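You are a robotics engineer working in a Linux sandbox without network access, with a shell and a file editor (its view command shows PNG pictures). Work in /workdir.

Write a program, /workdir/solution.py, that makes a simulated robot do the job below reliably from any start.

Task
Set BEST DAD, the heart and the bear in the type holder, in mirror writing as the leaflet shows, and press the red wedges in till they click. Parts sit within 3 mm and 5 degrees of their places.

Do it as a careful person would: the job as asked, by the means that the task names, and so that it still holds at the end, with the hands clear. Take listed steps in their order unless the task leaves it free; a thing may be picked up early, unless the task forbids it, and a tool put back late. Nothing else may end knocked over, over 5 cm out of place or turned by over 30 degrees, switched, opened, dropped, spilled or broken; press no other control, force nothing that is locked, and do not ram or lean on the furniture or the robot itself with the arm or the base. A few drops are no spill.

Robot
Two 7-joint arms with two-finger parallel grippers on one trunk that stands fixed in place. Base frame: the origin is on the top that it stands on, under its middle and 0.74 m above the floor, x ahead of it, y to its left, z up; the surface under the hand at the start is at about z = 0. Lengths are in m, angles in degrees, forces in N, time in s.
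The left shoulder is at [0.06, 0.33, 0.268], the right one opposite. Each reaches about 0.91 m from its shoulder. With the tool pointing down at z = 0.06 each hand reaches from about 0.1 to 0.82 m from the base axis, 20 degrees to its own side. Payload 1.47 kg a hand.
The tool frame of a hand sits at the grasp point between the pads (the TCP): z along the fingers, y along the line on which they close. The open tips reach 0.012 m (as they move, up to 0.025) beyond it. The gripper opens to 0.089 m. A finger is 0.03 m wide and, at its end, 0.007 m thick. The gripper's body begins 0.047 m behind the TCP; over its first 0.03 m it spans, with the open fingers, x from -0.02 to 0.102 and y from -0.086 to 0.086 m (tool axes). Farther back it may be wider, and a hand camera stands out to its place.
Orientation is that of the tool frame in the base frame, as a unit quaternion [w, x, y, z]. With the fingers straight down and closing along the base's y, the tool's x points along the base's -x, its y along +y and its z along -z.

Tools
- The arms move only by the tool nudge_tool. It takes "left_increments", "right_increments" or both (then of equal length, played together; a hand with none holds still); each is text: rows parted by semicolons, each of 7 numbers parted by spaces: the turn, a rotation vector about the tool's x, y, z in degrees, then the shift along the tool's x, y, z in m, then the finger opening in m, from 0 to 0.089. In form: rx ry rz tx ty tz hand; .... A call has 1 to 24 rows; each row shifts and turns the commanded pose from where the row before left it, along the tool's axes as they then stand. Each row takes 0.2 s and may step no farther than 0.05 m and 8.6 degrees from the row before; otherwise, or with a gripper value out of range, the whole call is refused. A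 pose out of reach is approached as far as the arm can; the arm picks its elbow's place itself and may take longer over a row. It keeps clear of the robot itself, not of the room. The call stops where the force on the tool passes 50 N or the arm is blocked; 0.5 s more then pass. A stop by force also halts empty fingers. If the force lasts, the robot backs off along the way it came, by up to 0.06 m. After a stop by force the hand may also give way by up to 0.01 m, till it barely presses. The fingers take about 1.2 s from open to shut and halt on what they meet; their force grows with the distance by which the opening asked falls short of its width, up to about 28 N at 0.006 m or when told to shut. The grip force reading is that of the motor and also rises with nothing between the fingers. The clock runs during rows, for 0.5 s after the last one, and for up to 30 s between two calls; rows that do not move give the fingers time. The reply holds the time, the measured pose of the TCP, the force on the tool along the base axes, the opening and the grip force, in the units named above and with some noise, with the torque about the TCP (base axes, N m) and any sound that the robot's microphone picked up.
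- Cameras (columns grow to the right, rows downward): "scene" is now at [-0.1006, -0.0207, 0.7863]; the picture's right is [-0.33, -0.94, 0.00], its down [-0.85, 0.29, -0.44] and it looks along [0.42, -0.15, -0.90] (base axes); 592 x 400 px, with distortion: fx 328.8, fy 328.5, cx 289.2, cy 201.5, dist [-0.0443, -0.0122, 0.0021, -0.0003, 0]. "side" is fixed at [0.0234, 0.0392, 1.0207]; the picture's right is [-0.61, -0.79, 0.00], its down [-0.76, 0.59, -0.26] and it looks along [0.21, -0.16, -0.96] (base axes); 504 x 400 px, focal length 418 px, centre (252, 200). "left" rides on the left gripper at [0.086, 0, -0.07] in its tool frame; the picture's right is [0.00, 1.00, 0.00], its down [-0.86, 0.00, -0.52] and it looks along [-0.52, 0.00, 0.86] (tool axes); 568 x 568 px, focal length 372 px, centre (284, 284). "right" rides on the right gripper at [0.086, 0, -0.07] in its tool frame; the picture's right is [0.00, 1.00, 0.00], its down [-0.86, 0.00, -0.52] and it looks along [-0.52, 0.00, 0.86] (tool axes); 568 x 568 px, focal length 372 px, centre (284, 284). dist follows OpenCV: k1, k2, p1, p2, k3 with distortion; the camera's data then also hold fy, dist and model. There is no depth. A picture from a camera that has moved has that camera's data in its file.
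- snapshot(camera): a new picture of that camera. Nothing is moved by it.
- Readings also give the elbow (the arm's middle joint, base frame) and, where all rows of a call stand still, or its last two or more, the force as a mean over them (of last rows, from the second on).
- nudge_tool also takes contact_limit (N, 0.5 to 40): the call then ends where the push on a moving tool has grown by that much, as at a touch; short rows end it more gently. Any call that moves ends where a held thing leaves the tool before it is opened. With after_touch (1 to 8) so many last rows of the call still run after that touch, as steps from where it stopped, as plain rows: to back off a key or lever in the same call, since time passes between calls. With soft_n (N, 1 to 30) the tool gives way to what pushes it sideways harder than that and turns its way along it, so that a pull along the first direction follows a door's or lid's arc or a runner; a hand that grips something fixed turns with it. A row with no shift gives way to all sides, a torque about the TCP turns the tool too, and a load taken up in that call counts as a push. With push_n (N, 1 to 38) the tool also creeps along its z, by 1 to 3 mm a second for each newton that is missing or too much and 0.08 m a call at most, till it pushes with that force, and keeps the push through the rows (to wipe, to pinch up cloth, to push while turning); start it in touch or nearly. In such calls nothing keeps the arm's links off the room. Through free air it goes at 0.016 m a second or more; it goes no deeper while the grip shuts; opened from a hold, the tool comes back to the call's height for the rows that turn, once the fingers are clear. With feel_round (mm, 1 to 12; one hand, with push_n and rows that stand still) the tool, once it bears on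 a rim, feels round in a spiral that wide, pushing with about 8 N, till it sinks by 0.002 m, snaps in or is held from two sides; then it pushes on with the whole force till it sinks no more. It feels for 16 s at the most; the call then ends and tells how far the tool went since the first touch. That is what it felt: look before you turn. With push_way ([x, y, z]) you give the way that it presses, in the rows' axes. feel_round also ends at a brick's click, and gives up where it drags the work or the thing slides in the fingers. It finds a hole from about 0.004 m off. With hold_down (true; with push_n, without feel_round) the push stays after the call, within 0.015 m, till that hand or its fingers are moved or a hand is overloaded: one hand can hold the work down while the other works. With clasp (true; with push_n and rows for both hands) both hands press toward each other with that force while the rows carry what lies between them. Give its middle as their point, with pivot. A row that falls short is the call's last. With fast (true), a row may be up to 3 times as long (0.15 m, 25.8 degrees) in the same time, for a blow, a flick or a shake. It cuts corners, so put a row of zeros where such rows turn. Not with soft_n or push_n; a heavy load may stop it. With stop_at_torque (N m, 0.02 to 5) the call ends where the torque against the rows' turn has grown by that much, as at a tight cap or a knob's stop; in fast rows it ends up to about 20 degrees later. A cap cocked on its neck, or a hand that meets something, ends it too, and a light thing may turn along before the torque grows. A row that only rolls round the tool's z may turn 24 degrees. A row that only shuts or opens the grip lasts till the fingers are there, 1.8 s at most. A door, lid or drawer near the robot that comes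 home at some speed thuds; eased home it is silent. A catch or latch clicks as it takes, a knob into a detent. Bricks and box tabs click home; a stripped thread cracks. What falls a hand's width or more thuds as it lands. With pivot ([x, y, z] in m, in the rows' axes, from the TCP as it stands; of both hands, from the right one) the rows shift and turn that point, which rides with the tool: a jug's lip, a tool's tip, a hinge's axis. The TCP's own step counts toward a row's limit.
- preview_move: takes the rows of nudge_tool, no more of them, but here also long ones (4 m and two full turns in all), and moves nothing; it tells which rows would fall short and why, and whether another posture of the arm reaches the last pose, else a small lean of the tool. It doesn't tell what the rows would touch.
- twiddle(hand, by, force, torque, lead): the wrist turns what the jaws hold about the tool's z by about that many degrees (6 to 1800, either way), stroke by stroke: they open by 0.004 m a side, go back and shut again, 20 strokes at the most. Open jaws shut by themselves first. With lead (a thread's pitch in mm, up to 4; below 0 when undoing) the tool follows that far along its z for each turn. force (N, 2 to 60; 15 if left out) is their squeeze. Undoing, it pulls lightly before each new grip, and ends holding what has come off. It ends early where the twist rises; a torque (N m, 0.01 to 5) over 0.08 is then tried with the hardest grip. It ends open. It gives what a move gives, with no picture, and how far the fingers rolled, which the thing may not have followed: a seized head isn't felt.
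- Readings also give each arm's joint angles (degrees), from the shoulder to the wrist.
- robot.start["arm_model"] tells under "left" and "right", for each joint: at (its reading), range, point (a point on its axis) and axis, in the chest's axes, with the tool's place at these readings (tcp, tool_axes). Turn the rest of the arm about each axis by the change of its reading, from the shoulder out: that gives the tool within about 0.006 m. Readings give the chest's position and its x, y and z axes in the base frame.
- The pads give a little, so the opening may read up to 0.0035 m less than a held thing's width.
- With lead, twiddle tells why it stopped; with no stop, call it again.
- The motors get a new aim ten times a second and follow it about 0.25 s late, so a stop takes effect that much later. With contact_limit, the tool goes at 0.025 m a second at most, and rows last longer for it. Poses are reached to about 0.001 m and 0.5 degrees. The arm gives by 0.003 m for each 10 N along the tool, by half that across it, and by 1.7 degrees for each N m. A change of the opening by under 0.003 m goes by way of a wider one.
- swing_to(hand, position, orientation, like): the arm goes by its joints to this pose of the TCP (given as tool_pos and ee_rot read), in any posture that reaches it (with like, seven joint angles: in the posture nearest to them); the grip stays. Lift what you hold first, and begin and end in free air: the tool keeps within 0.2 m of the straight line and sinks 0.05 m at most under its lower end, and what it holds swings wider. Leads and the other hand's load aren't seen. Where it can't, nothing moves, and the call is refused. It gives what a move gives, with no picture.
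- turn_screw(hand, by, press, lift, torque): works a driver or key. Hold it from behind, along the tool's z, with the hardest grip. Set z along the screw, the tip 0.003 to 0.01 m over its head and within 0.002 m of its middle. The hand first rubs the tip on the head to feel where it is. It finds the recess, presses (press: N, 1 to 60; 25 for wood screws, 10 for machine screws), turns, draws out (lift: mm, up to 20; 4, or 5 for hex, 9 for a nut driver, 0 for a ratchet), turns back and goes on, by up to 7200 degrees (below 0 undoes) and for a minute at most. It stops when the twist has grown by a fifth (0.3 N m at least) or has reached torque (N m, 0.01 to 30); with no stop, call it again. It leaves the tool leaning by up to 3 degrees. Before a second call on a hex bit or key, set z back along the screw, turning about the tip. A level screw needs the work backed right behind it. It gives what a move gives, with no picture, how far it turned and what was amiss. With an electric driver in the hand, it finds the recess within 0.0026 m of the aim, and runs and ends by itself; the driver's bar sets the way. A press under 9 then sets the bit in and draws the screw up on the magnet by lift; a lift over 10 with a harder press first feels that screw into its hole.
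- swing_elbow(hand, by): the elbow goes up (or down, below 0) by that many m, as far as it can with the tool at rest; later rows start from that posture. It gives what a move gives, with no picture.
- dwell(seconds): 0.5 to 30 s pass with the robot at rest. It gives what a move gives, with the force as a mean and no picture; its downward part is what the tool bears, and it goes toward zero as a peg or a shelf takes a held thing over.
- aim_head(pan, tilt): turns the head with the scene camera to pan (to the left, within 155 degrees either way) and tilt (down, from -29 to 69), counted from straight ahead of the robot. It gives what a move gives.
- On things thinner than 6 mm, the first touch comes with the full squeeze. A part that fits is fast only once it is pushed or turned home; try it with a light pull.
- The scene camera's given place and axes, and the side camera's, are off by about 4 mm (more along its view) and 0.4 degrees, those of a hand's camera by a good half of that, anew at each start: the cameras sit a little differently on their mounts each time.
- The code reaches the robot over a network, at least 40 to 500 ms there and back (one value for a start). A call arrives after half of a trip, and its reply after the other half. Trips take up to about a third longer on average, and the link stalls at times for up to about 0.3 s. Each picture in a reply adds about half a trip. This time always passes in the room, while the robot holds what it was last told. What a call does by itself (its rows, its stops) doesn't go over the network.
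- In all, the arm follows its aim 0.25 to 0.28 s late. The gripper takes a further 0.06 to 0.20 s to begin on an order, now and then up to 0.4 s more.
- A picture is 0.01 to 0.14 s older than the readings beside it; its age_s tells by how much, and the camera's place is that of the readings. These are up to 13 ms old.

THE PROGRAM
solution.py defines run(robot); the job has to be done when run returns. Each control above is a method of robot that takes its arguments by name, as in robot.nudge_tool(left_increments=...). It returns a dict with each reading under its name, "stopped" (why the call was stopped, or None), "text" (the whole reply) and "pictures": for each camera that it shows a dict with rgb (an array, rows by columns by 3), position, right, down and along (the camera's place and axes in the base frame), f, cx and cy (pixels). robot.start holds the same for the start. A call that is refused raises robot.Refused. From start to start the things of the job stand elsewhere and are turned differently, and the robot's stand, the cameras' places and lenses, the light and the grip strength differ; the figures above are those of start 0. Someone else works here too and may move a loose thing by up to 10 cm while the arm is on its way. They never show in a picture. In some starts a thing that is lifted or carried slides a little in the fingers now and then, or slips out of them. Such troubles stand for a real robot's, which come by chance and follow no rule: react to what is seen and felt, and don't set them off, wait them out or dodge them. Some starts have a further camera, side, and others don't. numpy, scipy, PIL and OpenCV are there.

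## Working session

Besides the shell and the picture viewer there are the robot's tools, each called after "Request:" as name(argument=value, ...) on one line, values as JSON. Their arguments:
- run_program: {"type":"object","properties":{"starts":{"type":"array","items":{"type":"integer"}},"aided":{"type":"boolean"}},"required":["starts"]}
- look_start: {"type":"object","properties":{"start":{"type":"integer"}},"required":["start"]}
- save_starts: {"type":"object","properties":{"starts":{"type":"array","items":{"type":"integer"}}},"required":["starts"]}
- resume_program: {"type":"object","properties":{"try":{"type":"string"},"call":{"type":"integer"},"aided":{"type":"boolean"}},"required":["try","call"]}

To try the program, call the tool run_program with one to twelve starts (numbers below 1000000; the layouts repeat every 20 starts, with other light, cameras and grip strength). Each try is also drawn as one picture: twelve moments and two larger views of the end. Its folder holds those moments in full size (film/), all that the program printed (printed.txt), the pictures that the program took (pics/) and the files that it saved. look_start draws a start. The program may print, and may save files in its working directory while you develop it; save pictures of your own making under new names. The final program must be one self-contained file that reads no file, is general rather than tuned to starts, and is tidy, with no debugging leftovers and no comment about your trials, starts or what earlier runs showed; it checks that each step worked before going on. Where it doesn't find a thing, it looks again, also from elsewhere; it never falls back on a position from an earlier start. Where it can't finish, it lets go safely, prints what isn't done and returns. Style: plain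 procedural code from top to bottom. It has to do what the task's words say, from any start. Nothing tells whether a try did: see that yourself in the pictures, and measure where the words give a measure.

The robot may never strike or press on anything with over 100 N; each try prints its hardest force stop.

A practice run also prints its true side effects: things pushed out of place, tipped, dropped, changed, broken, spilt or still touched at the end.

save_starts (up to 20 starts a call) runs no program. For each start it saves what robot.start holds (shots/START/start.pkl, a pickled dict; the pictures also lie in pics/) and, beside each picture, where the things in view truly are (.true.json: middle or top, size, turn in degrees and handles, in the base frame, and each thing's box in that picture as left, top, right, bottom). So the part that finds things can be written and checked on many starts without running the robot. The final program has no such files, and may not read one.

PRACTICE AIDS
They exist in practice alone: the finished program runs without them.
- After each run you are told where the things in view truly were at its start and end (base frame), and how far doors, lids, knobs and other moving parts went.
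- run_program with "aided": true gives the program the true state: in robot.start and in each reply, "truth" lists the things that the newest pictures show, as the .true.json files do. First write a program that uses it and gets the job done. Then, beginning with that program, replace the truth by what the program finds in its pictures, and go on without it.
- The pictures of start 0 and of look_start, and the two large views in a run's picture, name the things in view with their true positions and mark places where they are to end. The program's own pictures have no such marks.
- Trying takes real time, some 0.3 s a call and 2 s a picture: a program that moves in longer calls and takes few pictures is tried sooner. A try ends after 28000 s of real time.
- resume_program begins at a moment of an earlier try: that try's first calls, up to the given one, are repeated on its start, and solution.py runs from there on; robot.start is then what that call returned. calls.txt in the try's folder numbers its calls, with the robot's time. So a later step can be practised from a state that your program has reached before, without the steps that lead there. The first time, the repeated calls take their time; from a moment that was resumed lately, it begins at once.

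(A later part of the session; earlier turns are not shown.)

View /workdir/v/a.png

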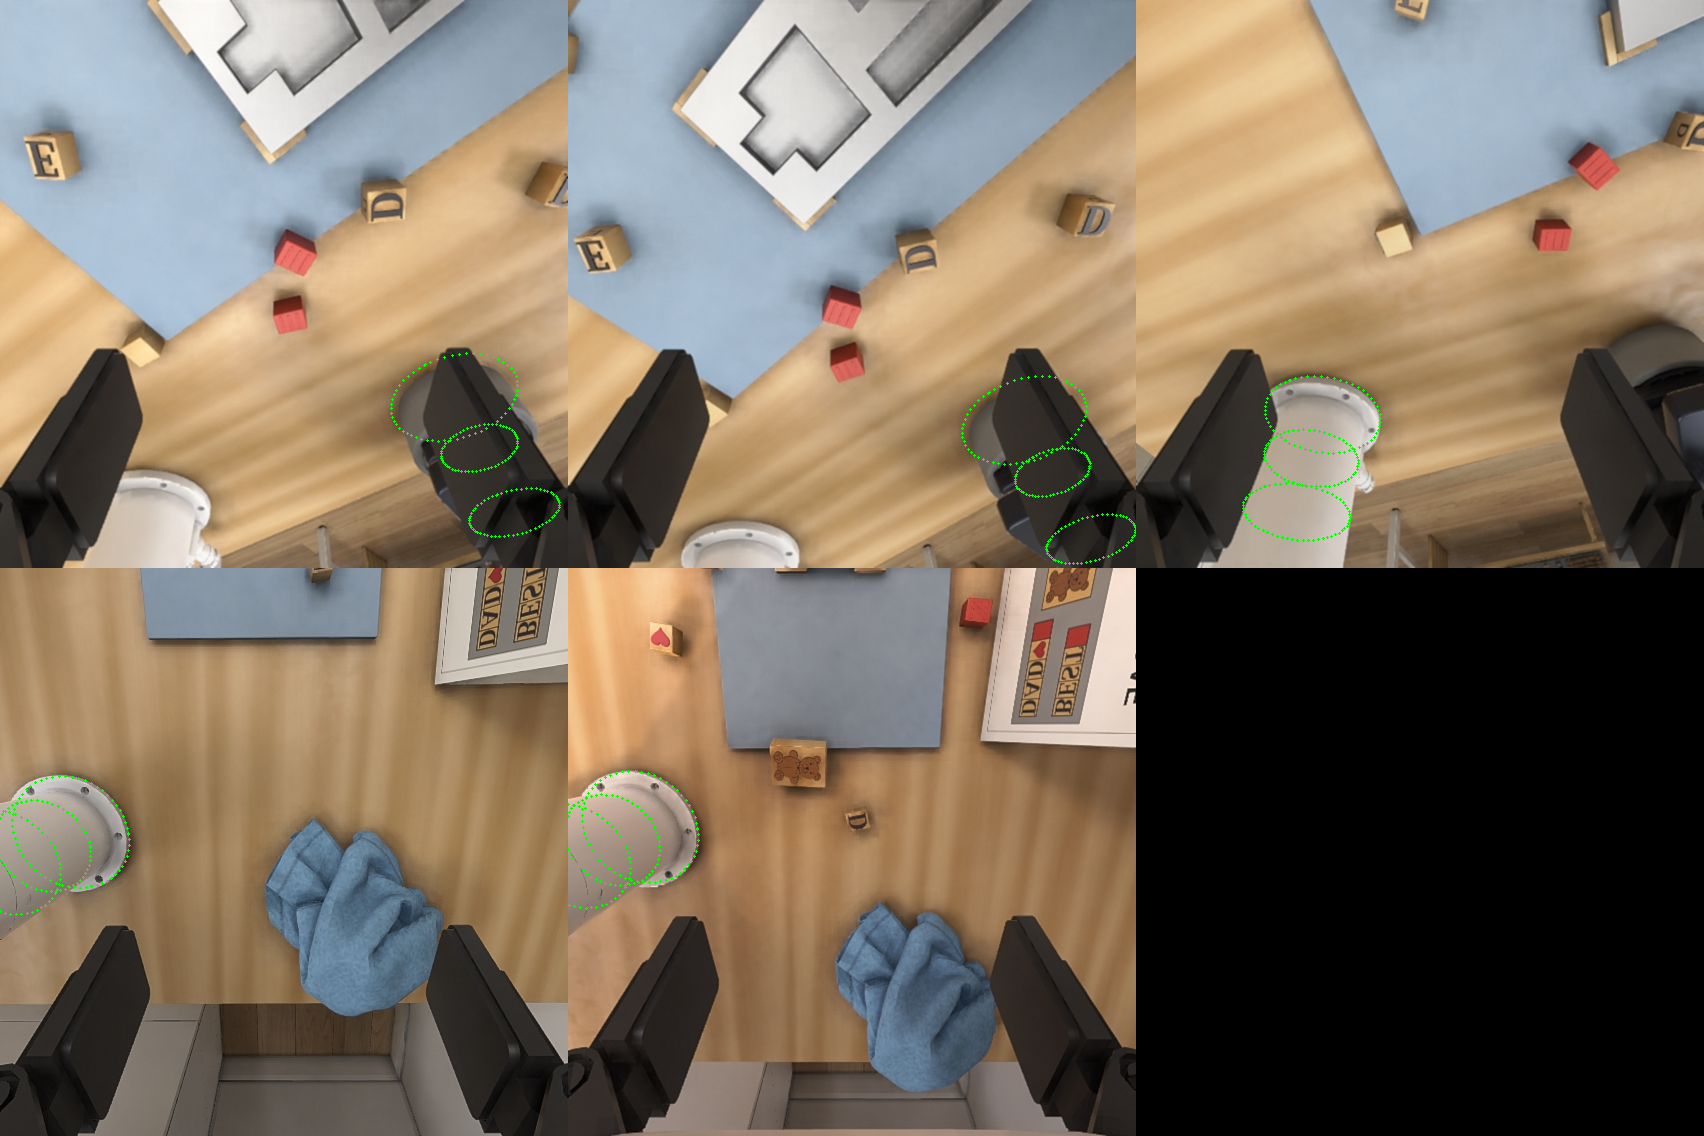

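```bash
cd /workdir && wc src/*.py && cat build.sh && cat src/a_motion.py src/b_models.py
```

```text
  130   654  5237 src/a_motion.py
  119   842  6925 src/b_models.py
  142   952  7662 src/c_vision.py
  229  1576 12586 src/d_search.py
  183   965  7917 src/e_move.py
  170  1153  9111 src/f_plan.py
  378  2031 17635 src/g_job.py
 1351  8173 67073 total
#!/bin/bash
# build.sh [final]: concatenates src/*.py into solution.py (with logging unless 'final')
cd /workdir; cat src/[a-g]_*.py > solution.py; [ "$1" = final ] || cat devlog.py >> solution.py; python -m py_compile solution.py && wc -l solution.py
from functools import lru_cache
from itertools import islice

import cv2
import numpy as np
from numpy.lib.stride_tricks import sliding_window_view
from scipy.spatial.transform import Rotation

SIDES = {"left": 1, "right": -1}
FINGERS_DOWN = np.diag([-1.0, 1.0, -1.0])
WIDE_OPEN = 0.089
FINGER_HALF_WIDTH = 0.015
BOARD_SIZE = np.array([0.49, 0.21, 0.009])
HOLDER_SIZE = np.array([0.186, 0.084, 0.0157])
HOLDER_TOP = BOARD_SIZE[2] + HOLDER_SIZE[2]
SLOT_DEPTH = 0.011
LEAFLET_SIZE = np.array([0.42, 0.193, 0.265])
LEAFLET_LEAN = np.radians(27)


# ---------------------------------------------------------------- poses

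def turn(axis, degrees):
    return Rotation.from_euler(axis, degrees, degrees=True).as_matrix()


def make_pose(place, axes=np.eye(3)):
    pose = np.eye(4)
    pose[:3, :3], pose[:3, 3] = axes, place
    return pose


def inverse(pose):
    return make_pose(-pose[:3, 3] @ pose[:3, :3], pose[:3, :3].T)


def transform(pose, points):
    return np.asarray(points) @ pose[:3, :3].T + pose[:3, 3]


def nudged(pose, step):
    """The pose after a shift (m) and a turn (rad) along its own axes."""
    return pose @ make_pose(step[:3], Rotation.from_rotvec(step[3:]).as_matrix())


def shifted(pose, shift):
    return make_pose(pose[:3, 3] + shift, pose[:3, :3])


def difference(first, second):
    """Distance (m) and angle (degrees) between two poses."""
    cosine = (np.trace(first[:3, :3].T @ second[:3, :3]) - 1) / 2
    return np.linalg.norm(first[:3, 3] - second[:3, 3]), np.degrees(np.arccos(np.clip(cosine, -1, 1)))


def heading(pose):
    return np.degrees(np.arctan2(pose[1, 0], pose[0, 0]))


def levelled(pose, height):
    return make_pose([*pose[:2, 3], height], turn("z", heading(pose)))


def tool_pose(place, yaw, pitch=0.0, roll=0.0):
    return make_pose(place, turn("z", yaw) @ FINGERS_DOWN @ turn("y", pitch) @ turn("x", roll))


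def tool_angles(pose):
    yaw, pitch, roll = Rotation.from_matrix(pose[:3, :3] @ FINGERS_DOWN).as_euler("ZYX", degrees=True)
    return np.array([yaw, pitch, -roll])


def wrapped(degrees):
    return (degrees + 180) % 360 - 180


# ---------------------------------------------------------------- the hand and what is in its way

def tip_reach(width):
    """How far the finger tips stand beyond the TCP at this opening."""
    return np.interp(width, [0, 0.015, 0.022, 0.03, 0.04, 0.06, 0.075, 0.089],
                     [0.0245, 0.0253, 0.0253, 0.025, 0.0241, 0.0211, 0.0175, 0.0122])


def finger_boxes(width):
    """Plate, back, knuckle and link of each finger as (low corner, high corner) in the tool frame."""
    tip, inner = tip_reach(width), width / 2
    shapes = [(FINGER_HALF_WIDTH, inner, inner + 0.007, tip - 0.039, tip),
              (0.010, inner + 0.007, inner + 0.012, tip - 0.039, tip - 0.006),
              (0.013, inner + 0.002, inner + 0.021, tip - 0.058, tip - 0.036),
              (0.013, inner + 0.002, 0.058 + 0.32 * width, -0.075, tip - 0.055)]
    return [(np.array([-x, min(s * y0, s * y1), z0]), np.array([x, max(s * y0, s * y1), z1]))
            for x, y0, y1, z0, z1 in shapes for s in (-1, 1)]


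def box_points(low, high, spacing):
    """Points on the surface of a box."""
    counts = np.ceil((high - low) / spacing).astype(int) + 1
    index = np.indices(counts).reshape(3, -1).T
    outside = ((index == 0) | (index == counts - 1)).any(1)
    return low + index[outside] / (counts - 1) * (high - low)


@lru_cache(maxsize=None)
def hand_points(width, spacing=0.0025):
    """Points all over the fingers, the gripper's body, its camera and the wrist, in the tool frame."""
    fingers = [box_points(low, high, spacing if high[2] > -0.005 else 0.013) for low, high in finger_boxes(width)]
    body = [((-0.027, -0.052, -0.09), (0.027, 0.052, -0.047)), ((-0.037, -0.052, -0.16), (0.037, 0.052, -0.09)),
            ((0.068, -0.014, -0.098), (0.104, 0.014, -0.062)), ((0.037, -0.006, -0.125), (0.075, 0.006, -0.085))]
    angle, height = np.meshgrid(np.radians(np.arange(0, 360, 30)), np.arange(-0.30, -0.16, 0.025))
    wrist = np.stack([0.046 * np.cos(angle), 0.046 * np.sin(angle), height], -1).reshape(-1, 3)
    return np.vstack(fingers + [box_points(np.array(a), np.array(b), 0.018) for a, b in body] + [wrist])


def box_distance(points, pose, size):
    """Least distance of the points from a box; below 0 where one lies inside."""
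    beyond = np.abs(pose[:3, :3].T @ (np.atleast_2d(points) - pose[:3, 3]).T) - size[:, None] / 2
    return min(beyond.max(0).min(), 0.0) or np.sqrt((np.maximum(beyond, 0) ** 2).sum(0).min())


def room_clearance(job, points):
    """Least distance of the points from the robot's columns and from the leaflet."""
    columns = [(0.0, 0.0)] + [hand["shoulder"] for hand in job["hands"].values()]
    gaps = [np.sqrt(((points[:, 0] - x) ** 2 + (points[:, 1] - y) ** 2).min()) - 0.062 for x, y in columns]
    if job["leaflet"] is not None:
        x, y, z = transform(inverse(job["leaflet"]), points).T
        front = z * np.sin(LEAFLET_LEAN) - y * np.cos(LEAFLET_LEAN)
        beside, above, behind = np.abs(x) - LEAFLET_SIZE[0] / 2, z - LEAFLET_SIZE[2], y - LEAFLET_SIZE[1]
        gaps.append(np.maximum.reduce([front, beside, above, behind]).min() - 0.005)
    return min(gaps)


# ---------------------------------------------------------------- edge models

CAMERA_MOUNT = make_pose([0.086, 0, -0.07], turn("y", -31.26) @ turn("z", 90))
CHANCE = 0.25
HOLDER_OPENINGS = [
    "-1,9.5 85,9.5 85,32.5 -1,32.5",
    "-14,-32.5 85,-32.5 85,-9.5 -14,-9.5",
    "-66,-26.5 -24.9,-26.5 -24.9,26.5 -66,26.5 -66,11.5 -84.5,11.5 -84.5,-11.5 -66,-11.5"]
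WIDTHS = {"B": 18, "E": 16, "S": 15, "T": 17, "D": 19, "A": 21, "heart": 20, "bear": 40, "wedge": 18}
SIZES = {kind: np.array([width, 52 if kind == "bear" else 22, 20 if kind == "wedge" else 21.4]) / 1000
         for kind, width in WIDTHS.items()}
RELIEF = 0.0014
RESTS = [np.eye(3), turn("x", 90), turn("x", -90), turn("y", 90), turn("y", -90), turn("x", 180)]
GLYPHS = {
    "B": [
        "-5.3,-7.9 -3.5,-8.7 -2,-8.9 5.3,-8.9 7.1,-8.5 7.2,-7.9 5.6,-7 5.2,-3.4 5.4,6.1 6.3,7.6 7.2,8.1 7.2,8.9 "
        "-0.8,9.1 -3.1,8.8 -5.3,7.8 -6.2,5.1 -6,3.3 -5.1,1.2 -5.5,0.2 -6.9,-1.6 -7.4,-3.8 -6.9,-6.2",
        "1.3,1.5 -1,1.7 -2.2,3 -2.4,5.2 -1.6,6.8 0,7.4 1.4,7",
        "-1,-7.4 -2.7,-6.3 -3.7,-4.2 -3.6,-2.6 -2.3,-0.8 -0.7,-0.2 1.1,-0.3 1.5,-1.1 1.7,-3.6 1.5,-6.8 0.4,-7.4"],
    "E": [
        "-6.2,-8.9 -1,-9.1 6.3,-8.8 6.2,-8.3 4.8,-7.5 4.6,-4.8 4.8,7.1 5.2,7.6 6.4,8.1 6.3,8.7 -3.1,8.9 -5.5,8.6 "
        "-5.7,5.2 -5.3,4.5 -4.6,4.7 -4.1,6.7 -3.4,7.3 -0.2,7.4 0.9,6.9 1.2,5 1,1.3 0.6,1 -2,1 -2.7,2.5 -3.5,2.8 "
        "-3.8,-1.8 -3.6,-2.5 -2.9,-2.6 -1.9,-0.9 0.8,-0.9 1.1,-1.8 1.1,-6.9 0.7,-7.4 -3.9,-7.5 -4.9,-7 -5.5,-4.6 "
        "-6.3,-4.2 -6.6,-7.3"],
    "S": [
        "5.6,-8.3 6.2,-6.8 6.1,-4.5 5.6,-3.6 4.8,-3.9 4,-6.4 2.9,-7.2 1,-7.6 -1.6,-7.2 -2.4,-6.3 -2.8,-5.3 "
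        "-2.6,-3.8 -1.9,-3 -0.2,-1.9 3.6,-0.2 5.3,1.5 6.1,3.5 5.9,5.4 5.4,6.4 3.5,8 1.3,8.7 -2.4,8.7 -4.5,8.2 "
        "-4.7,4.7 -4.3,4.3 -3.8,4.3 -3.4,4.7 -2.6,6.8 -0.6,7.5 2.1,7 2.8,6.3 3,5.4 2.2,3.8 0.6,2.8 -2.9,1.5 "
        "-4.4,0.5 -5.4,-1 -6.1,-3.9 -5.2,-6.5 -3.7,-8 -1.4,-8.9 2.6,-9"],
    "T": [
        "3.6,-9.1 3.8,-8.8 3.6,-8.3 2.2,-7.6 1.7,-6.9 2,5.9 2.7,7.1 3.6,7.3 5.1,7.1 5.6,6.5 6,4.2 6.9,3.8 7.1,4.2 "
        "7,8.3 6.7,8.6 3.4,8.8 -6.8,8.7 -7,5.4 -6.7,4 -5.9,4.3 -5.7,6.5 -5.2,7.1 -2.5,7.4 -1.8,6.8 -1.9,-6.7 "
        "-2.3,-7.7 -4,-8.2 -4.1,-8.9 0.6,-9.3"],
    "D": [
        "-5.3,-7.4 -3,-8.6 -0.7,-9 7.7,-8.8 7.6,-8.1 6.3,-7.6 5.9,-7.1 5.8,2.7 6,7.2 6.3,7.6 7.7,8 7.7,8.7 0.9,9 "
        "-1.6,8.8 -4.3,8 -6,6.7 -6.9,5.4 -7.6,3.8 -8,1.7 -8.1,-1.4 -7.3,-4.7",
        "-0.4,-7.4 -2.3,-6.8 -3.4,-5.2 -4,-2.6 -4.1,0.7 -3.7,3.4 -2.9,5.5 -1.1,7 1,7.3 1.9,6.6 2,-5.4 1.5,-6.9"],
    "A": [
        "8.8,-9 9,-8.4 7.5,-6.8 2.1,8.6 1.4,9.1 -1.4,9.1 -7.3,-6.6 -8.6,-7.9 -8.9,-8.7 -7.2,-9 -1.7,-8.9 -1.6,-8.4 "
        "-2.5,-7.6 -2.7,-7.1 -2.4,-5.1 -1.8,-3.7 -1.2,-3.4 3.7,-3.2 4.3,-3.4 4.9,-4.1 5.6,-6.5 5.3,-7.2 4.2,-8 "
        "4.2,-8.8 4.9,-9.1",
        "3.5,-1.5 -1,-1.5 1.2,4.3"],
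    "heart": [
        "-0.4,-7.1 0.1,-7.1 1.1,-5.5 6.2,-0.9 7.8,1.3 8.1,2.8 7.9,4.8 6.9,6.2 5.4,7.3 2.6,7.2 0,5.9 -2.6,7.3 "
        "-4.6,7.4 -5.8,7 -7.3,6 -8.2,4.4 -8.4,2.7 -7.4,0.3 -2.1,-5"],
    "bear": [
        "11.2,-23.1 13.9,-20.8 14.5,-18.2 13.1,-15.6 10,-13.5 10.5,-9.5 14.6,-8 16.5,-6 16.9,-4.2 16,-2 14.4,-0.5 "
        "12.8,0.1 9.3,0.4 8.4,0.1 6.8,2 9.3,4.8 10.7,7.5 11.1,10.5 10.4,13.8 12.4,17.3 12,19.3 10.9,20.9 8.7,21.8 "
        "6.8,21.6 4.1,19.3 -0.2,19.9 -4.1,19.5 -6.7,21.7 -9.7,21.7 -11.9,19.9 -12.4,17.4 -10.5,14.3 -11,11.3 "
        "-10.8,8.2 -9.3,5.4 -6.8,2.2 -8.7,-0.2 -11.4,0.2 -14.2,-0.4 -16.6,-3.2 -16.6,-5.5 -15.7,-7.1 -14.3,-8.2 "
        "-11.2,-9.1 -10.6,-10.7 -11.9,-13.9 -14.6,-17.1 -14.8,-18.7 -14.3,-20.4 -12.4,-22.6 -10,-23.3 -8.4,-23.4 "
        "-6,-22.6 -3.3,-20.3 -0.1,-20.8 3.1,-20.4 6.8,-23.2 9.5,-23.5"],
    "wedge": [f"-7,{y - 1} 7,{y - 1} 7,{y + 1} -7,{y + 1}" for y in (-6, 0, 6)]}


def outline(text):
    return np.array([pair.split(",") for pair in text.split()], float) / 1000


def edge_rows(points, along, face, side, weight=1.0, relief=0.0, printed=False, dark_inside=False):
    values = {"along": along, "face": face, "side": side}
    flags = {"weight": weight, "relief": relief, "printed": printed, "dark_inside": dark_inside}
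    return {"points": points, **{key: np.broadcast_to(value, points.shape) for key, value in values.items()},
            **{key: np.full(len(points), value) for key, value in flags.items()}}


def joined(pieces):
    return {key: np.concatenate([piece[key] for piece in pieces]) for key in pieces[0]}


def box_edges(size, spacing):
    pieces, unit = [], np.eye(3)
    for axis in range(3):
        count = max(int(size[axis] / spacing), 2)
        line = ((np.arange(count) + 0.5) / count - 0.5)[:, None] * (size[axis] - 0.001) * unit[axis]
        for face in (unit[axis - 1], -unit[axis - 1]):
            for side in (unit[axis - 2], -unit[axis - 2]):
                pieces.append(edge_rows(line + (face + side) * size / 2, unit[axis], face, side))
    return pieces


def outline_edges(corners, plane, spacing, **flags):
    """Points along a closed outline, which runs anticlockwise round its inside, in the x-y plane of a pose."""
    closed = np.vstack([corners, corners[:1]])
    run = np.concatenate([[0], np.cumsum(np.linalg.norm(np.diff(closed, axis=0), axis=1))])
    at = np.arange(spacing / 2, run[-1], spacing)
    flat = np.stack([np.interp(at, run, closed[:, 0]), np.interp(at, run, closed[:, 1]), 0 * at], 1)
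    along = np.pad(np.diff(closed, axis=0)[np.searchsorted(run, at) - 1], ((0, 0), (0, 1)))
    along = along / np.linalg.norm(along, axis=1, keepdims=True) @ plane[:3, :3].T
    return edge_rows(transform(plane, flat), along, plane[:3, 2], np.cross(along, plane[:3, 2]), printed=True, **flags)


def holder_model():
    """The edges of the holder's top; its frame lies in the middle of that face, x to the right and y ahead."""
    rim = HOLDER_SIZE[:2] / 2 * [[-1, -1], [1, -1], [1, 1], [-1, 1]]
    return joined([outline_edges(corners, np.eye(4), 0.003) for corners in [rim] + [outline(t) for t in HOLDER_OPENINGS]])


def face_only(model):
    return {key: values[model["points"][:, 2] > 0.004] for key, values in model.items()}


def part_model(kind, spacing):
    """The edges of a block and of its raised face; its frame lies in its middle, x to the right and z up."""
    relief = RELIEF / 3 if kind == "wedge" else RELIEF
    face = make_pose([0, 0, SIZES[kind][2] / 2 + relief - 0.0002])
    stretch = 2 if kind == "bear" else 1
    model = joined(box_edges(SIZES[kind] - 0.0003, stretch * spacing) + [
        outline_edges(outline(text), face, 0.75 * stretch * spacing, relief=relief, dark_inside=kind != "wedge")
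        for text in GLYPHS[kind]])
    return {**model, "weight": model["weight"] * stretch ** 0.5}


HOLDER_MODEL = holder_model()
BOARD_MODEL = joined(box_edges(BOARD_SIZE, 0.01))
FINE_MODELS = {kind: part_model(kind, 0.0012) for kind in SIZES}
COARSE_MODELS = {kind: part_model(kind, 0.0025) for kind in SIZES}
```

```bash
cd /workdir && cat src/c_vision.py src/d_search.py
```

```text
# ---------------------------------------------------------------- matching edge models to pictures
HOLDER_SLACK = [0.005, 0.005, 0.001, 0.003, 0.003, 0.03]
MOUNT_SLACK = [0.003, 0.003, 0.005, 0.005, 0.005, 0.005]
LONG_REACHES = (0.008, 0.006, 0.004, 0.003, 0.002, 0.001, 0.0007, 0.0005, 0.0005)


def gradients(rgb):
    """Gradients of each colour with the slow shading taken out, relative to the local brightness."""
    image = rgb.astype(np.float32)
    sharp = cv2.GaussianBlur(image, (0, 0), 0.7) - 0.8 * cv2.GaussianBlur(image, (0, 0), 3.0)
    level = cv2.GaussianBlur(image.mean(2), (0, 0), 5.0)[..., None] + 15
    return [cv2.Sobel(sharp, cv2.CV_32F, dx, 1 - dx, scale=1 / 8) / level for dx in (1, 0)]


def make_view(picture, mount_error, width):
    """A hand camera's picture with its corrected pose, its sharp gradients and a mask of what the hand hides."""
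    u, _, vt = np.linalg.svd(np.array([picture["right"], picture["down"], picture["along"]]).T)
    told = make_pose(picture["position"], u @ vt)
    view = {"told": told, "camera": nudged(told, mount_error), "rgb": picture["rgb"], "f": picture["f"],
            "centre": np.array([picture["cx"], picture["cy"]]) - 0.5, "tool": told @ inverse(CAMERA_MOUNT)}
    view["gx"], view["gy"] = gradients(picture["rgb"])
    hidden = np.zeros(picture["rgb"].shape[:2], np.uint8)
    hidden[-38:] = 1
    for low, high in finger_boxes(width):
        high = np.maximum(high, [0, -1, -0.04])
        corners = box_points(np.maximum(low, [-1, -1, -0.05]), high, 1.0)
        pixels = project(view, transform(view["tool"], corners))
        cv2.fillConvexPoly(hidden, cv2.convexHull(np.round(pixels).astype(np.int32)), 1)
    view["free"] = cv2.erode(1 - hidden, np.ones((7, 7), np.uint8), borderValue=0)
    return view


def project(view, points):
    seen = (points - view["camera"][:3, 3]) @ view["camera"][:3, :3]
    return seen[..., :2] / np.maximum(seen[..., 2:], 0.005) * view["f"] + view["centre"]


def sample(image, pixels):
    grid = pixels.astype(np.float32).reshape(len(pixels), -1, 2)
    values = cv2.remap(image, grid, None, cv2.INTER_LINEAR, borderMode=cv2.BORDER_REPLICATE)
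    return values.reshape(pixels.shape[:-1] + image.shape[2:])


def seen_edges(view, model, poses):
    """Model points as the view shows them at one or many poses: points, pixels, normals and weights."""
    axes, place = poses[..., :3, :3], poses[..., None, :3, 3]
    back = np.swapaxes(axes, -1, -2)
    sight = (view["camera"][:3, 3] - place) @ axes - model["points"]
    distance = np.linalg.norm(sight, axis=-1)
    face, side = ((sight * model[key]).sum(-1) / distance for key in ("face", "side"))
    points = model["points"] - ((side > 0) * model["relief"])[..., None] * model["face"]
    placed = points @ back + place
    pixels = project(view, placed)
    along = project(view, placed + 1e-4 * model["along"] @ back) - pixels
    length = np.linalg.norm(along, axis=-1) + 1e-9
    normals = np.stack([-along[..., 1], along[..., 0]], -1) / length[..., None]
    facing = np.where(model["printed"], (face - 0.15) / 0.3, (np.maximum(face, side) - 0.02) / 0.1)
    column, row = (np.clip(np.round(pixels[..., k]), 0, view["free"].shape[1 - k] - 1).astype(int) for k in (0, 1))
    weights = np.clip(facing, 0, 1) * np.minimum(length * distance / view["f"] / 1e-4, 1) * view["free"][row, column]
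    return points, pixels, normals, weights * model["weight"]


def edge_strength(gx, gy, normals, dark_inside):
    """How much the gradients look like an edge with these normals; printed edges must darken inwards."""
    across = gx * normals[..., :1] + gy * normals[..., 1:]
    lengthwise = gy * normals[..., :1] - gx * normals[..., 1:]
    plain = np.sqrt((across ** 2).sum(-1))
    strength = np.where(dark_inside, 1.7 * across[..., 1], plain)
    return np.maximum(strength - np.sqrt((lengthwise ** 2).sum(-1)), 0), plain


def evidence(strength, dark_inside):
    return strength / (strength + np.where(dark_inside, 0.08, 0.025))


def find_edges(view, model, pose, reach):
    """Search along each seen model point's normal, up to reach (m), for the likeliest edge in the picture."""
    points, pixels, normals, weights = seen_edges(view, model, pose)
    use = weights > 0.05
    if not use.any():
        return None
    points, pixels, normals, weights = points[use], pixels[use], normals[use], weights[use]
    dark_inside = model["dark_inside"][use, None]
    span = max(reach * view["f"] / np.linalg.norm(pose[:3, 3] - view["camera"][:3, 3]), 1.0)
    steps = np.arange(-np.ceil(span) - 1, np.ceil(span) + 1.1, 0.5)
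    line = pixels[:, None] + steps[:, None] * normals[:, None]
    strength, plain = edge_strength(sample(view["gx"], line), sample(view["gy"], line), normals[:, None], dark_inside)
    before, here, after = plain[:, :-4], plain[:, 2:-2], plain[:, 4:]
    peak = (here >= plain[:, 1:-3]) & (here > plain[:, 3:-1])
    offsets = steps[2:-2] + np.clip(0.5 * (after - before) / np.maximum(2 * here - before - after, 1e-6), -0.5, 0.5)
    merit = peak * evidence(strength[:, 2:-2], dark_inside) * np.exp(-0.5 * (offsets / span) ** 2)
    best = (np.arange(len(points)), merit.argmax(1))
    return {"points": points, "normals": normals, "pixels": pixels + offsets[best][:, None] * normals,
            "merit": merit[best], "weights": weights, "span": span}


def match_score(views, model, pose):
    """Edge length that the pictures bear out beyond chance, and the share of the model's edges that they bear out."""
    found = [edges for view in views if (edges := find_edges(view, model, pose, 0.0005))]
    length = sum(edges["weights"].sum() for edges in found)
    borne = sum(edges["weights"] @ edges["merit"] for edges in found)
    return borne - CHANCE * length, borne / max(length, 20.0)


def fit_pose(views, model, pose, slack, frame=np.eye(3), mount_slack=None, reaches=(0.0016, 0.001, 0.0007, 0.0005)):
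    """Move the model onto the pictures' edges.

    slack says how far the pose may be off along and about the axes of frame (m, rad). With mount_slack the error of
    the camera's mount is fitted too, and the views are corrected by it. Returns the pose and that error.
    """
    scale = np.concatenate([slack, [] if mount_slack is None else mount_slack])

    def apply(values):
        step = values * scale
        axes = Rotation.from_rotvec(frame @ step[3:6]).as_matrix() @ pose[:3, :3]
        if mount_slack is not None:
            for view in views:
                view["camera"] = nudged(view["told"], step[6:])
        return make_pose(pose[:3, 3] + frame @ step[:3], axes)

    def misses(values, found):
        moved = apply(values)
        return np.concatenate([((project(view, transform(moved, edges["points"])) - edges["pixels"])
                                * edges["normals"]).sum(1) / edges["span"] for view, edges in found])

    values = np.zeros(len(scale))
    for reach in reaches:
        moved = apply(values)
        found = [(view, edges) for view in views if (edges := find_edges(view, model, moved, reach))]
        if not found:
            break
        trust = np.concatenate([edges["weights"] * edges["merit"] for _, edges in found])
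        miss = misses(values, found)
        slopes = np.stack([misses(values + 1e-3 * unit, found) - miss for unit in np.eye(len(scale))], 1) / 1e-3
        step = np.zeros(len(scale))
        for _ in range(4):
            weighted = slopes.T * (trust / (0.25 + (miss + slopes @ step) ** 2))
            step = -np.linalg.solve(weighted @ slopes + np.eye(len(scale)), weighted @ miss + values)
        values = values + step
    return apply(values), (values * scale)[6:]


# ---------------------------------------------------------------- finding things

def top_view(view, middle, half, step):
    """The view redrawn as if taken straight down, with one pixel for each step at the height of middle."""
    counts = np.round(np.broadcast_to(half, 2) / step).astype(int)
    x, y = np.meshgrid(np.arange(-counts[0], counts[0] + 1), np.arange(counts[1], -counts[1] - 1, -1))
    ground = middle + step * np.stack([x, y, 0 * x], -1)
    pixels = project(view, ground)
    eye = view["camera"][:3, 3]
    top = {"camera": make_pose(eye, np.diag([1.0, -1.0, -1.0])), "f": (eye[2] - middle[2]) / step, "ground": ground,
           "centre": counts + (eye - middle)[:2] * [1, -1] / step, "rgb": sample(view["rgb"], pixels),
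           "free": cv2.erode(sample(view["free"], pixels), np.ones((3, 3), np.uint8))}
    top["gx"], top["gy"] = (gradient * top["free"][..., None] for gradient in gradients(top["rgb"]))
    return top


def edge_maps(top):
    """Evidence for plain and for printed edges of 16 directions, at half the resolution."""
    maps = []
    for dark_inside in (False, True):
        for angle in np.arange(8 + 8 * dark_inside) * np.pi / 8:
            strength, _ = edge_strength(top["gx"], top["gy"], np.float32([np.cos(angle), np.sin(angle)]), dark_inside)
            merit = cv2.dilate(np.float32(evidence(strength, dark_inside)), np.ones((3, 3)))
            maps.append(((merit - 1.3 * CHANCE) * top["free"])[::2, ::2])
    return np.array(maps, np.float32)


def slide_models(views, guesses, middle, reach, step):
    """Slide each guess, a model with many poses, level over the pictures; gives the best scores and their poses."""
    shifts = int(round(reach / step))
    window = 2 * shifts + 1
    totals = [np.zeros((len(poses), window ** 2), np.float32) for _, poses in guesses]
    for view in views:
        top = top_view(view, middle, step * (shifts + round(0.046 / step)), step / 2)
        maps = sliding_window_view(edge_maps(top), (window, window), (1, 2))
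        top["free"] = np.ones_like(top["free"])
        for total, (model, poses) in zip(totals, guesses):
            _, pixels, normals, weights = seen_edges(top, model, poses)
            use = weights.max(0) > 0
            direction = np.round(np.arctan2(normals[:, use, 1], normals[:, use, 0]) * 8 / np.pi).astype(int)
            layer = np.where(model["dark_inside"][use], 8 + direction % 16, direction % 8)
            cells = np.clip(np.round(pixels[:, use] / 2).astype(int) - shifts, 0, maps.shape[1] - 1)
            patches = maps[layer, cells[..., 1], cells[..., 0]].reshape(len(poses), use.sum(), -1)
            total += (np.float32(weights[:, None, use]) @ patches)[:, 0]
    results = []
    for total, (_, poses) in zip(totals, guesses):
        row, column = np.divmod(total.argmax(1), window)
        moved = poses.copy()
        moved[:, 0, 3] += (column - shifts) * step
        moved[:, 1, 3] -= (row - shifts) * step
        results.append((total.max(1), moved))
    return results


def half_height(kind, axes):
    """How far a part with these axes reaches below its middle."""
    return np.abs(axes[2]) @ SIZES[kind] / 2 + (RELIEF if axes[2, 2] < -0.9 else 0.0)


def supports(job, place):
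    """Planes on which a part near this place may rest: the table, the board, the board's rim or the holder."""
    local = transform(inverse(job["board"]), [*place[:2], 0])[:2]
    beyond = np.abs(local) - BOARD_SIZE[:2] / 2
    heights = [0.0] * int(beyond.max() > -0.005) + [BOARD_SIZE[2]] * int(beyond.max() < 0.015)
    if (np.abs(local) < HOLDER_SIZE[:2] / 2 + 0.005).all():
        heights += [HOLDER_TOP + lift for lift in (-SLOT_DEPTH, 0.0, 0.0118)]
    planes = [make_pose([*place[:2], height]) for height in heights]
    if -0.01 < beyond.max() < 0.04:
        axis = beyond.argmax()
        outward = job["board"][:3, axis] * np.sign(local[axis])
        for slope in np.radians([12, 24]):
            axes = Rotation.from_rotvec(np.cross([0, 0, slope], outward)).as_matrix()
            planes.append(make_pose([*place[:2], BOARD_SIZE[2] - beyond.max() * np.tan(slope)], axes))
    return planes


def warmth(rgb):
    """Above 0.15 or so for wood and red, about 0 for paper and metal, below 0 for blue."""
    return (rgb[..., 0].astype(np.float32) - rgb[..., 2]) / (rgb.sum(-1, dtype=np.float32) + 9)


def colour_fits(views, kind, pose):
    """A wedge is red all over; the other parts are mostly wood."""
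    points = transform(pose, box_points(-0.38 * SIZES[kind], 0.38 * SIZES[kind], 0.005))
    pixels = [project(view, points)[None] for view in views]
    colours = np.vstack([sample(view["rgb"], at)[sample(view["free"], at) > 0] for view, at in zip(views, pixels)])
    red, green, blue = colours.T.astype(float)
    all_red = ((red > 1.6 * green) & (red - green > 3 * (green - blue))).sum() > 0.7 * len(colours)
    return all_red == (kind == "wedge") and (warmth(colours) > 0.1).sum() > 0.4 * len(colours)


def face_up(part):
    return part["pose"][2, 2] > 0.8


def same_reading(first, second):
    """Whether two readings agree: on where the face points and, if it points up, on what it shows and which way."""
    axes = first["pose"][:3, :3].T @ second["pose"][:3, :3]
    along = abs(axes[0, 0]) if first["kind"] == "wedge" else axes[0, 0]
    return axes[2, 2] > 0.8 and (not face_up(first) or first["kind"] == second["kind"] and along > 0.8)


def read_part(job, views, place, reach, step, tries):
    """What part lies within reach of the place, and how: the best reading with its lead over any other one."""
    yaws = turn("z", np.arange(0, 360, 6 if step < 0.0015 else 10)[:, None])
    guesses, labels = [], []
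    for plane in supports(job, place):
        leaning = plane[2, 2] < 0.999
        for kind, model in COARSE_MODELS.items():
            for rest in RESTS[:1 if leaning else None]:
                poses = np.tile(np.eye(4), (len(yaws), 1, 1))
                poses[:, :3, :3] = plane[:3, :3] @ yaws @ rest
                poses[:, :3, 3] = plane[:3, 3] + [0, 0, half_height(kind, rest) / plane[2, 2]]
                guesses.append((model, poses))
                labels.append((kind, leaning))
    peaks = []
    for label, (scores, poses) in zip(labels, slide_models(views, guesses, np.array([*place[:2], 0.02]), reach, step)):
        tops = np.flatnonzero((scores >= np.roll(scores, 1)) & (scores > np.roll(scores, -1)))
        tops = tops[tops < len(yaws) // 2] if label[0] == "wedge" and poses[0, 2, 2] ** 2 > 0.999 else tops
        peaks += [(scores[index], *label, poses[index]) for index in tops]
    readings = []
    for _, kind, leaning, pose in sorted(peaks, key=lambda peak: -peak[0]):
        if not colour_fits(views, kind, pose):
            continue
        slack = [0.002, 0.002, 0.002, 0.08, 0.08, 0.1] if leaning else [0.002, 0.002, 0.0003, 0.004, 0.004, 0.1]
        pose, _ = fit_pose(views, FINE_MODELS[kind], pose, slack)
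        score, share = match_score(views, FINE_MODELS[kind], pose)
        readings.append({"kind": kind, "pose": pose, "score": score * (0.85 if leaning else 1), "share": share})
        if len(readings) == tries:
            break
    if not readings:
        return None
    best = max(readings, key=lambda reading: reading["score"])
    best["lead"] = best["score"] - max([0] + [other["score"] for other in readings if not same_reading(best, other)])
    return best


def find_patch(mask, ground, size, margin):
    """The level pose of the rectangle, about square to the robot, that the mask fills best and overlaps least."""
    step, centre = ground[0, 1, 0] - ground[0, 0, 0], (mask.shape[1] // 2, mask.shape[0] // 2)
    inner, outer = (tuple(2 * np.round(extent[::-1] / step / 2).astype(int) + 1) for extent in (size, size + 2 * margin))
    best = (-np.inf, None)
    for yaw in np.arange(-20, 20.1, 0.5):
        matrix = cv2.getRotationMatrix2D(centre, -yaw, 1)
        turned = cv2.warpAffine(np.float32(mask), matrix, mask.shape[::-1])
        inside, around = (cv2.boxFilter(turned, -1, box, normalize=False, borderType=cv2.BORDER_CONSTANT)
                          for box in (inner, outer))
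        _, merit, _, pixel = cv2.minMaxLoc(2 * inside - around)
        if merit > best[0]:
            column, row = cv2.invertAffineTransform(matrix) @ [*pixel, 1]
            best = (merit, make_pose(ground[0, 0] + [column * step, -row * step, 0], turn("z", yaw - 90)))
    return best[1]


def find_furnishings(job, views):
    """Find the blue board, the holder on it and the foot of the white leaflet behind it."""
    tops = [top_view(view, np.array([0.3, 0, 0.005]), [0.34, 0.6], 0.002) for view in views]
    ground, seen = tops[0]["ground"], sum(top["free"] for top in tops)
    colour = sum(warmth(top["rgb"]) * top["free"] for top in tops) / np.maximum(seen, 1)
    board = find_patch((seen > 0) & (colour < 0.02), ground, BOARD_SIZE[:2], 0.02)
    board, _ = fit_pose(views, BOARD_MODEL, board, HOLDER_SLACK, reaches=LONG_REACHES)
    holder, _ = fit_pose(views, HOLDER_MODEL, levelled(board, HOLDER_TOP), HOLDER_SLACK, reaches=LONG_REACHES)
    job["board"], job["holder"] = levelled(board, BOARD_SIZE[2] / 2), levelled(holder, HOLDER_TOP)
    behind = transform(inverse(job["board"]), ground)[..., 1] > BOARD_SIZE[1] / 2 + 0.008
    paper = behind & (seen > 0) & (colour < 0.55 * np.median(colour[seen > 0]))
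    foot = find_patch(paper & (np.cumsum(paper, 1) <= 10), ground, np.array([LEAFLET_SIZE[0], 0.02]), 0.02)
    job["leaflet"] = nudged(foot, [0, -0.01, -0.005, 0, 0, 0])
    return match_score(views, HOLDER_MODEL, holder)[1] > 0.45


def corner_places(job, views):
    """Places on the free table where the pictures show corners, as any block makes them; the clearest come first."""
    corners = []
    for view in views:
        top = top_view(view, np.array([0.3, view["camera"][1, 3], 0.02]), [0.34, 0.42], 0.001)
        products = (top["gx"] * top["gx"], top["gx"] * top["gy"], top["gy"] * top["gy"])
        xx, xy, yy = (cv2.GaussianBlur(product.sum(2), (0, 0), 9) for product in products)
        least = np.sqrt(np.maximum((xx + yy) / 2 - np.hypot((xx - yy) / 2, xy), 0))
        warm = cv2.blur(np.float32(warmth(top["rgb"]) > 0.12), (21, 21)) > 0.25
        peaks = (least == cv2.dilate(least, np.ones((15, 15)))) & (least > 0.02) & warm
        corners += zip(least[peaks], top["ground"][peaks])
    places = []
    for _, place in sorted(corners, key=lambda corner: -corner[0]):
        in_reach = abs(transform(inverse(job["board"]), place)[0]) < 0.48 and 0 < place[0] < 0.6
        new = all(np.linalg.norm(place - other) > 0.012 for other in places)
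        if in_reach and new and room_clearance(job, place[None]) > 0.005:
            places.append(place)
    return places


def shows(view, place, radius):
    """Whether the view shows all round this place."""
    ring = place + radius * np.array([[0, 0, 0], [1, 0, 0], [-1, 0, 0], [0, 1, 0], [0, -1, 0]])
    return sample(view["free"], project(view, ring)[None]).all()


def without(view, parts):
    """The view with these parts masked out."""
    free = view["free"].copy()
    for part in parts:
        half = SIZES[part["kind"]] / 2 + 0.001
        pixels = project(view, transform(part["pose"], box_points(-half, half, 1.0)))
        cv2.fillConvexPoly(free, cv2.convexHull(np.round(pixels).astype(np.int32)), 0)
    return {**view, "free": free}


def find_parts(job, views):
    """Replace the list of loose parts by what these views show."""
    parts = []
    for place in corner_places(job, views):
        known = seated_parts(job) + [part for part in parts if part["share"] > 0.5]
        showing = [view for view in views if shows(view, place, 0.02)]
        if not showing or any(box_distance(place, part["pose"], SIZES[part["kind"]]) < 0.006 for part in known):
            continue
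        showing.sort(key=lambda view: np.linalg.norm(view["camera"][:3, 3] - place))
        part = read_part(job, [without(view, known) for view in showing[:2]], place, 0.022, 0.002, 10)
        if part and part["share"] > 0.35 and part["score"] > 20:
            parts.append(part)
    job["parts"] = []
    for part in sorted(parts, key=lambda part: -part["score"]):
        if not any(overlap(part, other) for other in job["parts"] + seated_parts(job)):
            job["parts"].append({**part, "inspected": False})


def overlap(first, second):
    points = transform(first["pose"], box_points(-SIZES[first["kind"]] / 2, SIZES[first["kind"]] / 2, 0.006))
    return box_distance(points, second["pose"], SIZES[second["kind"]]) < -0.004
```

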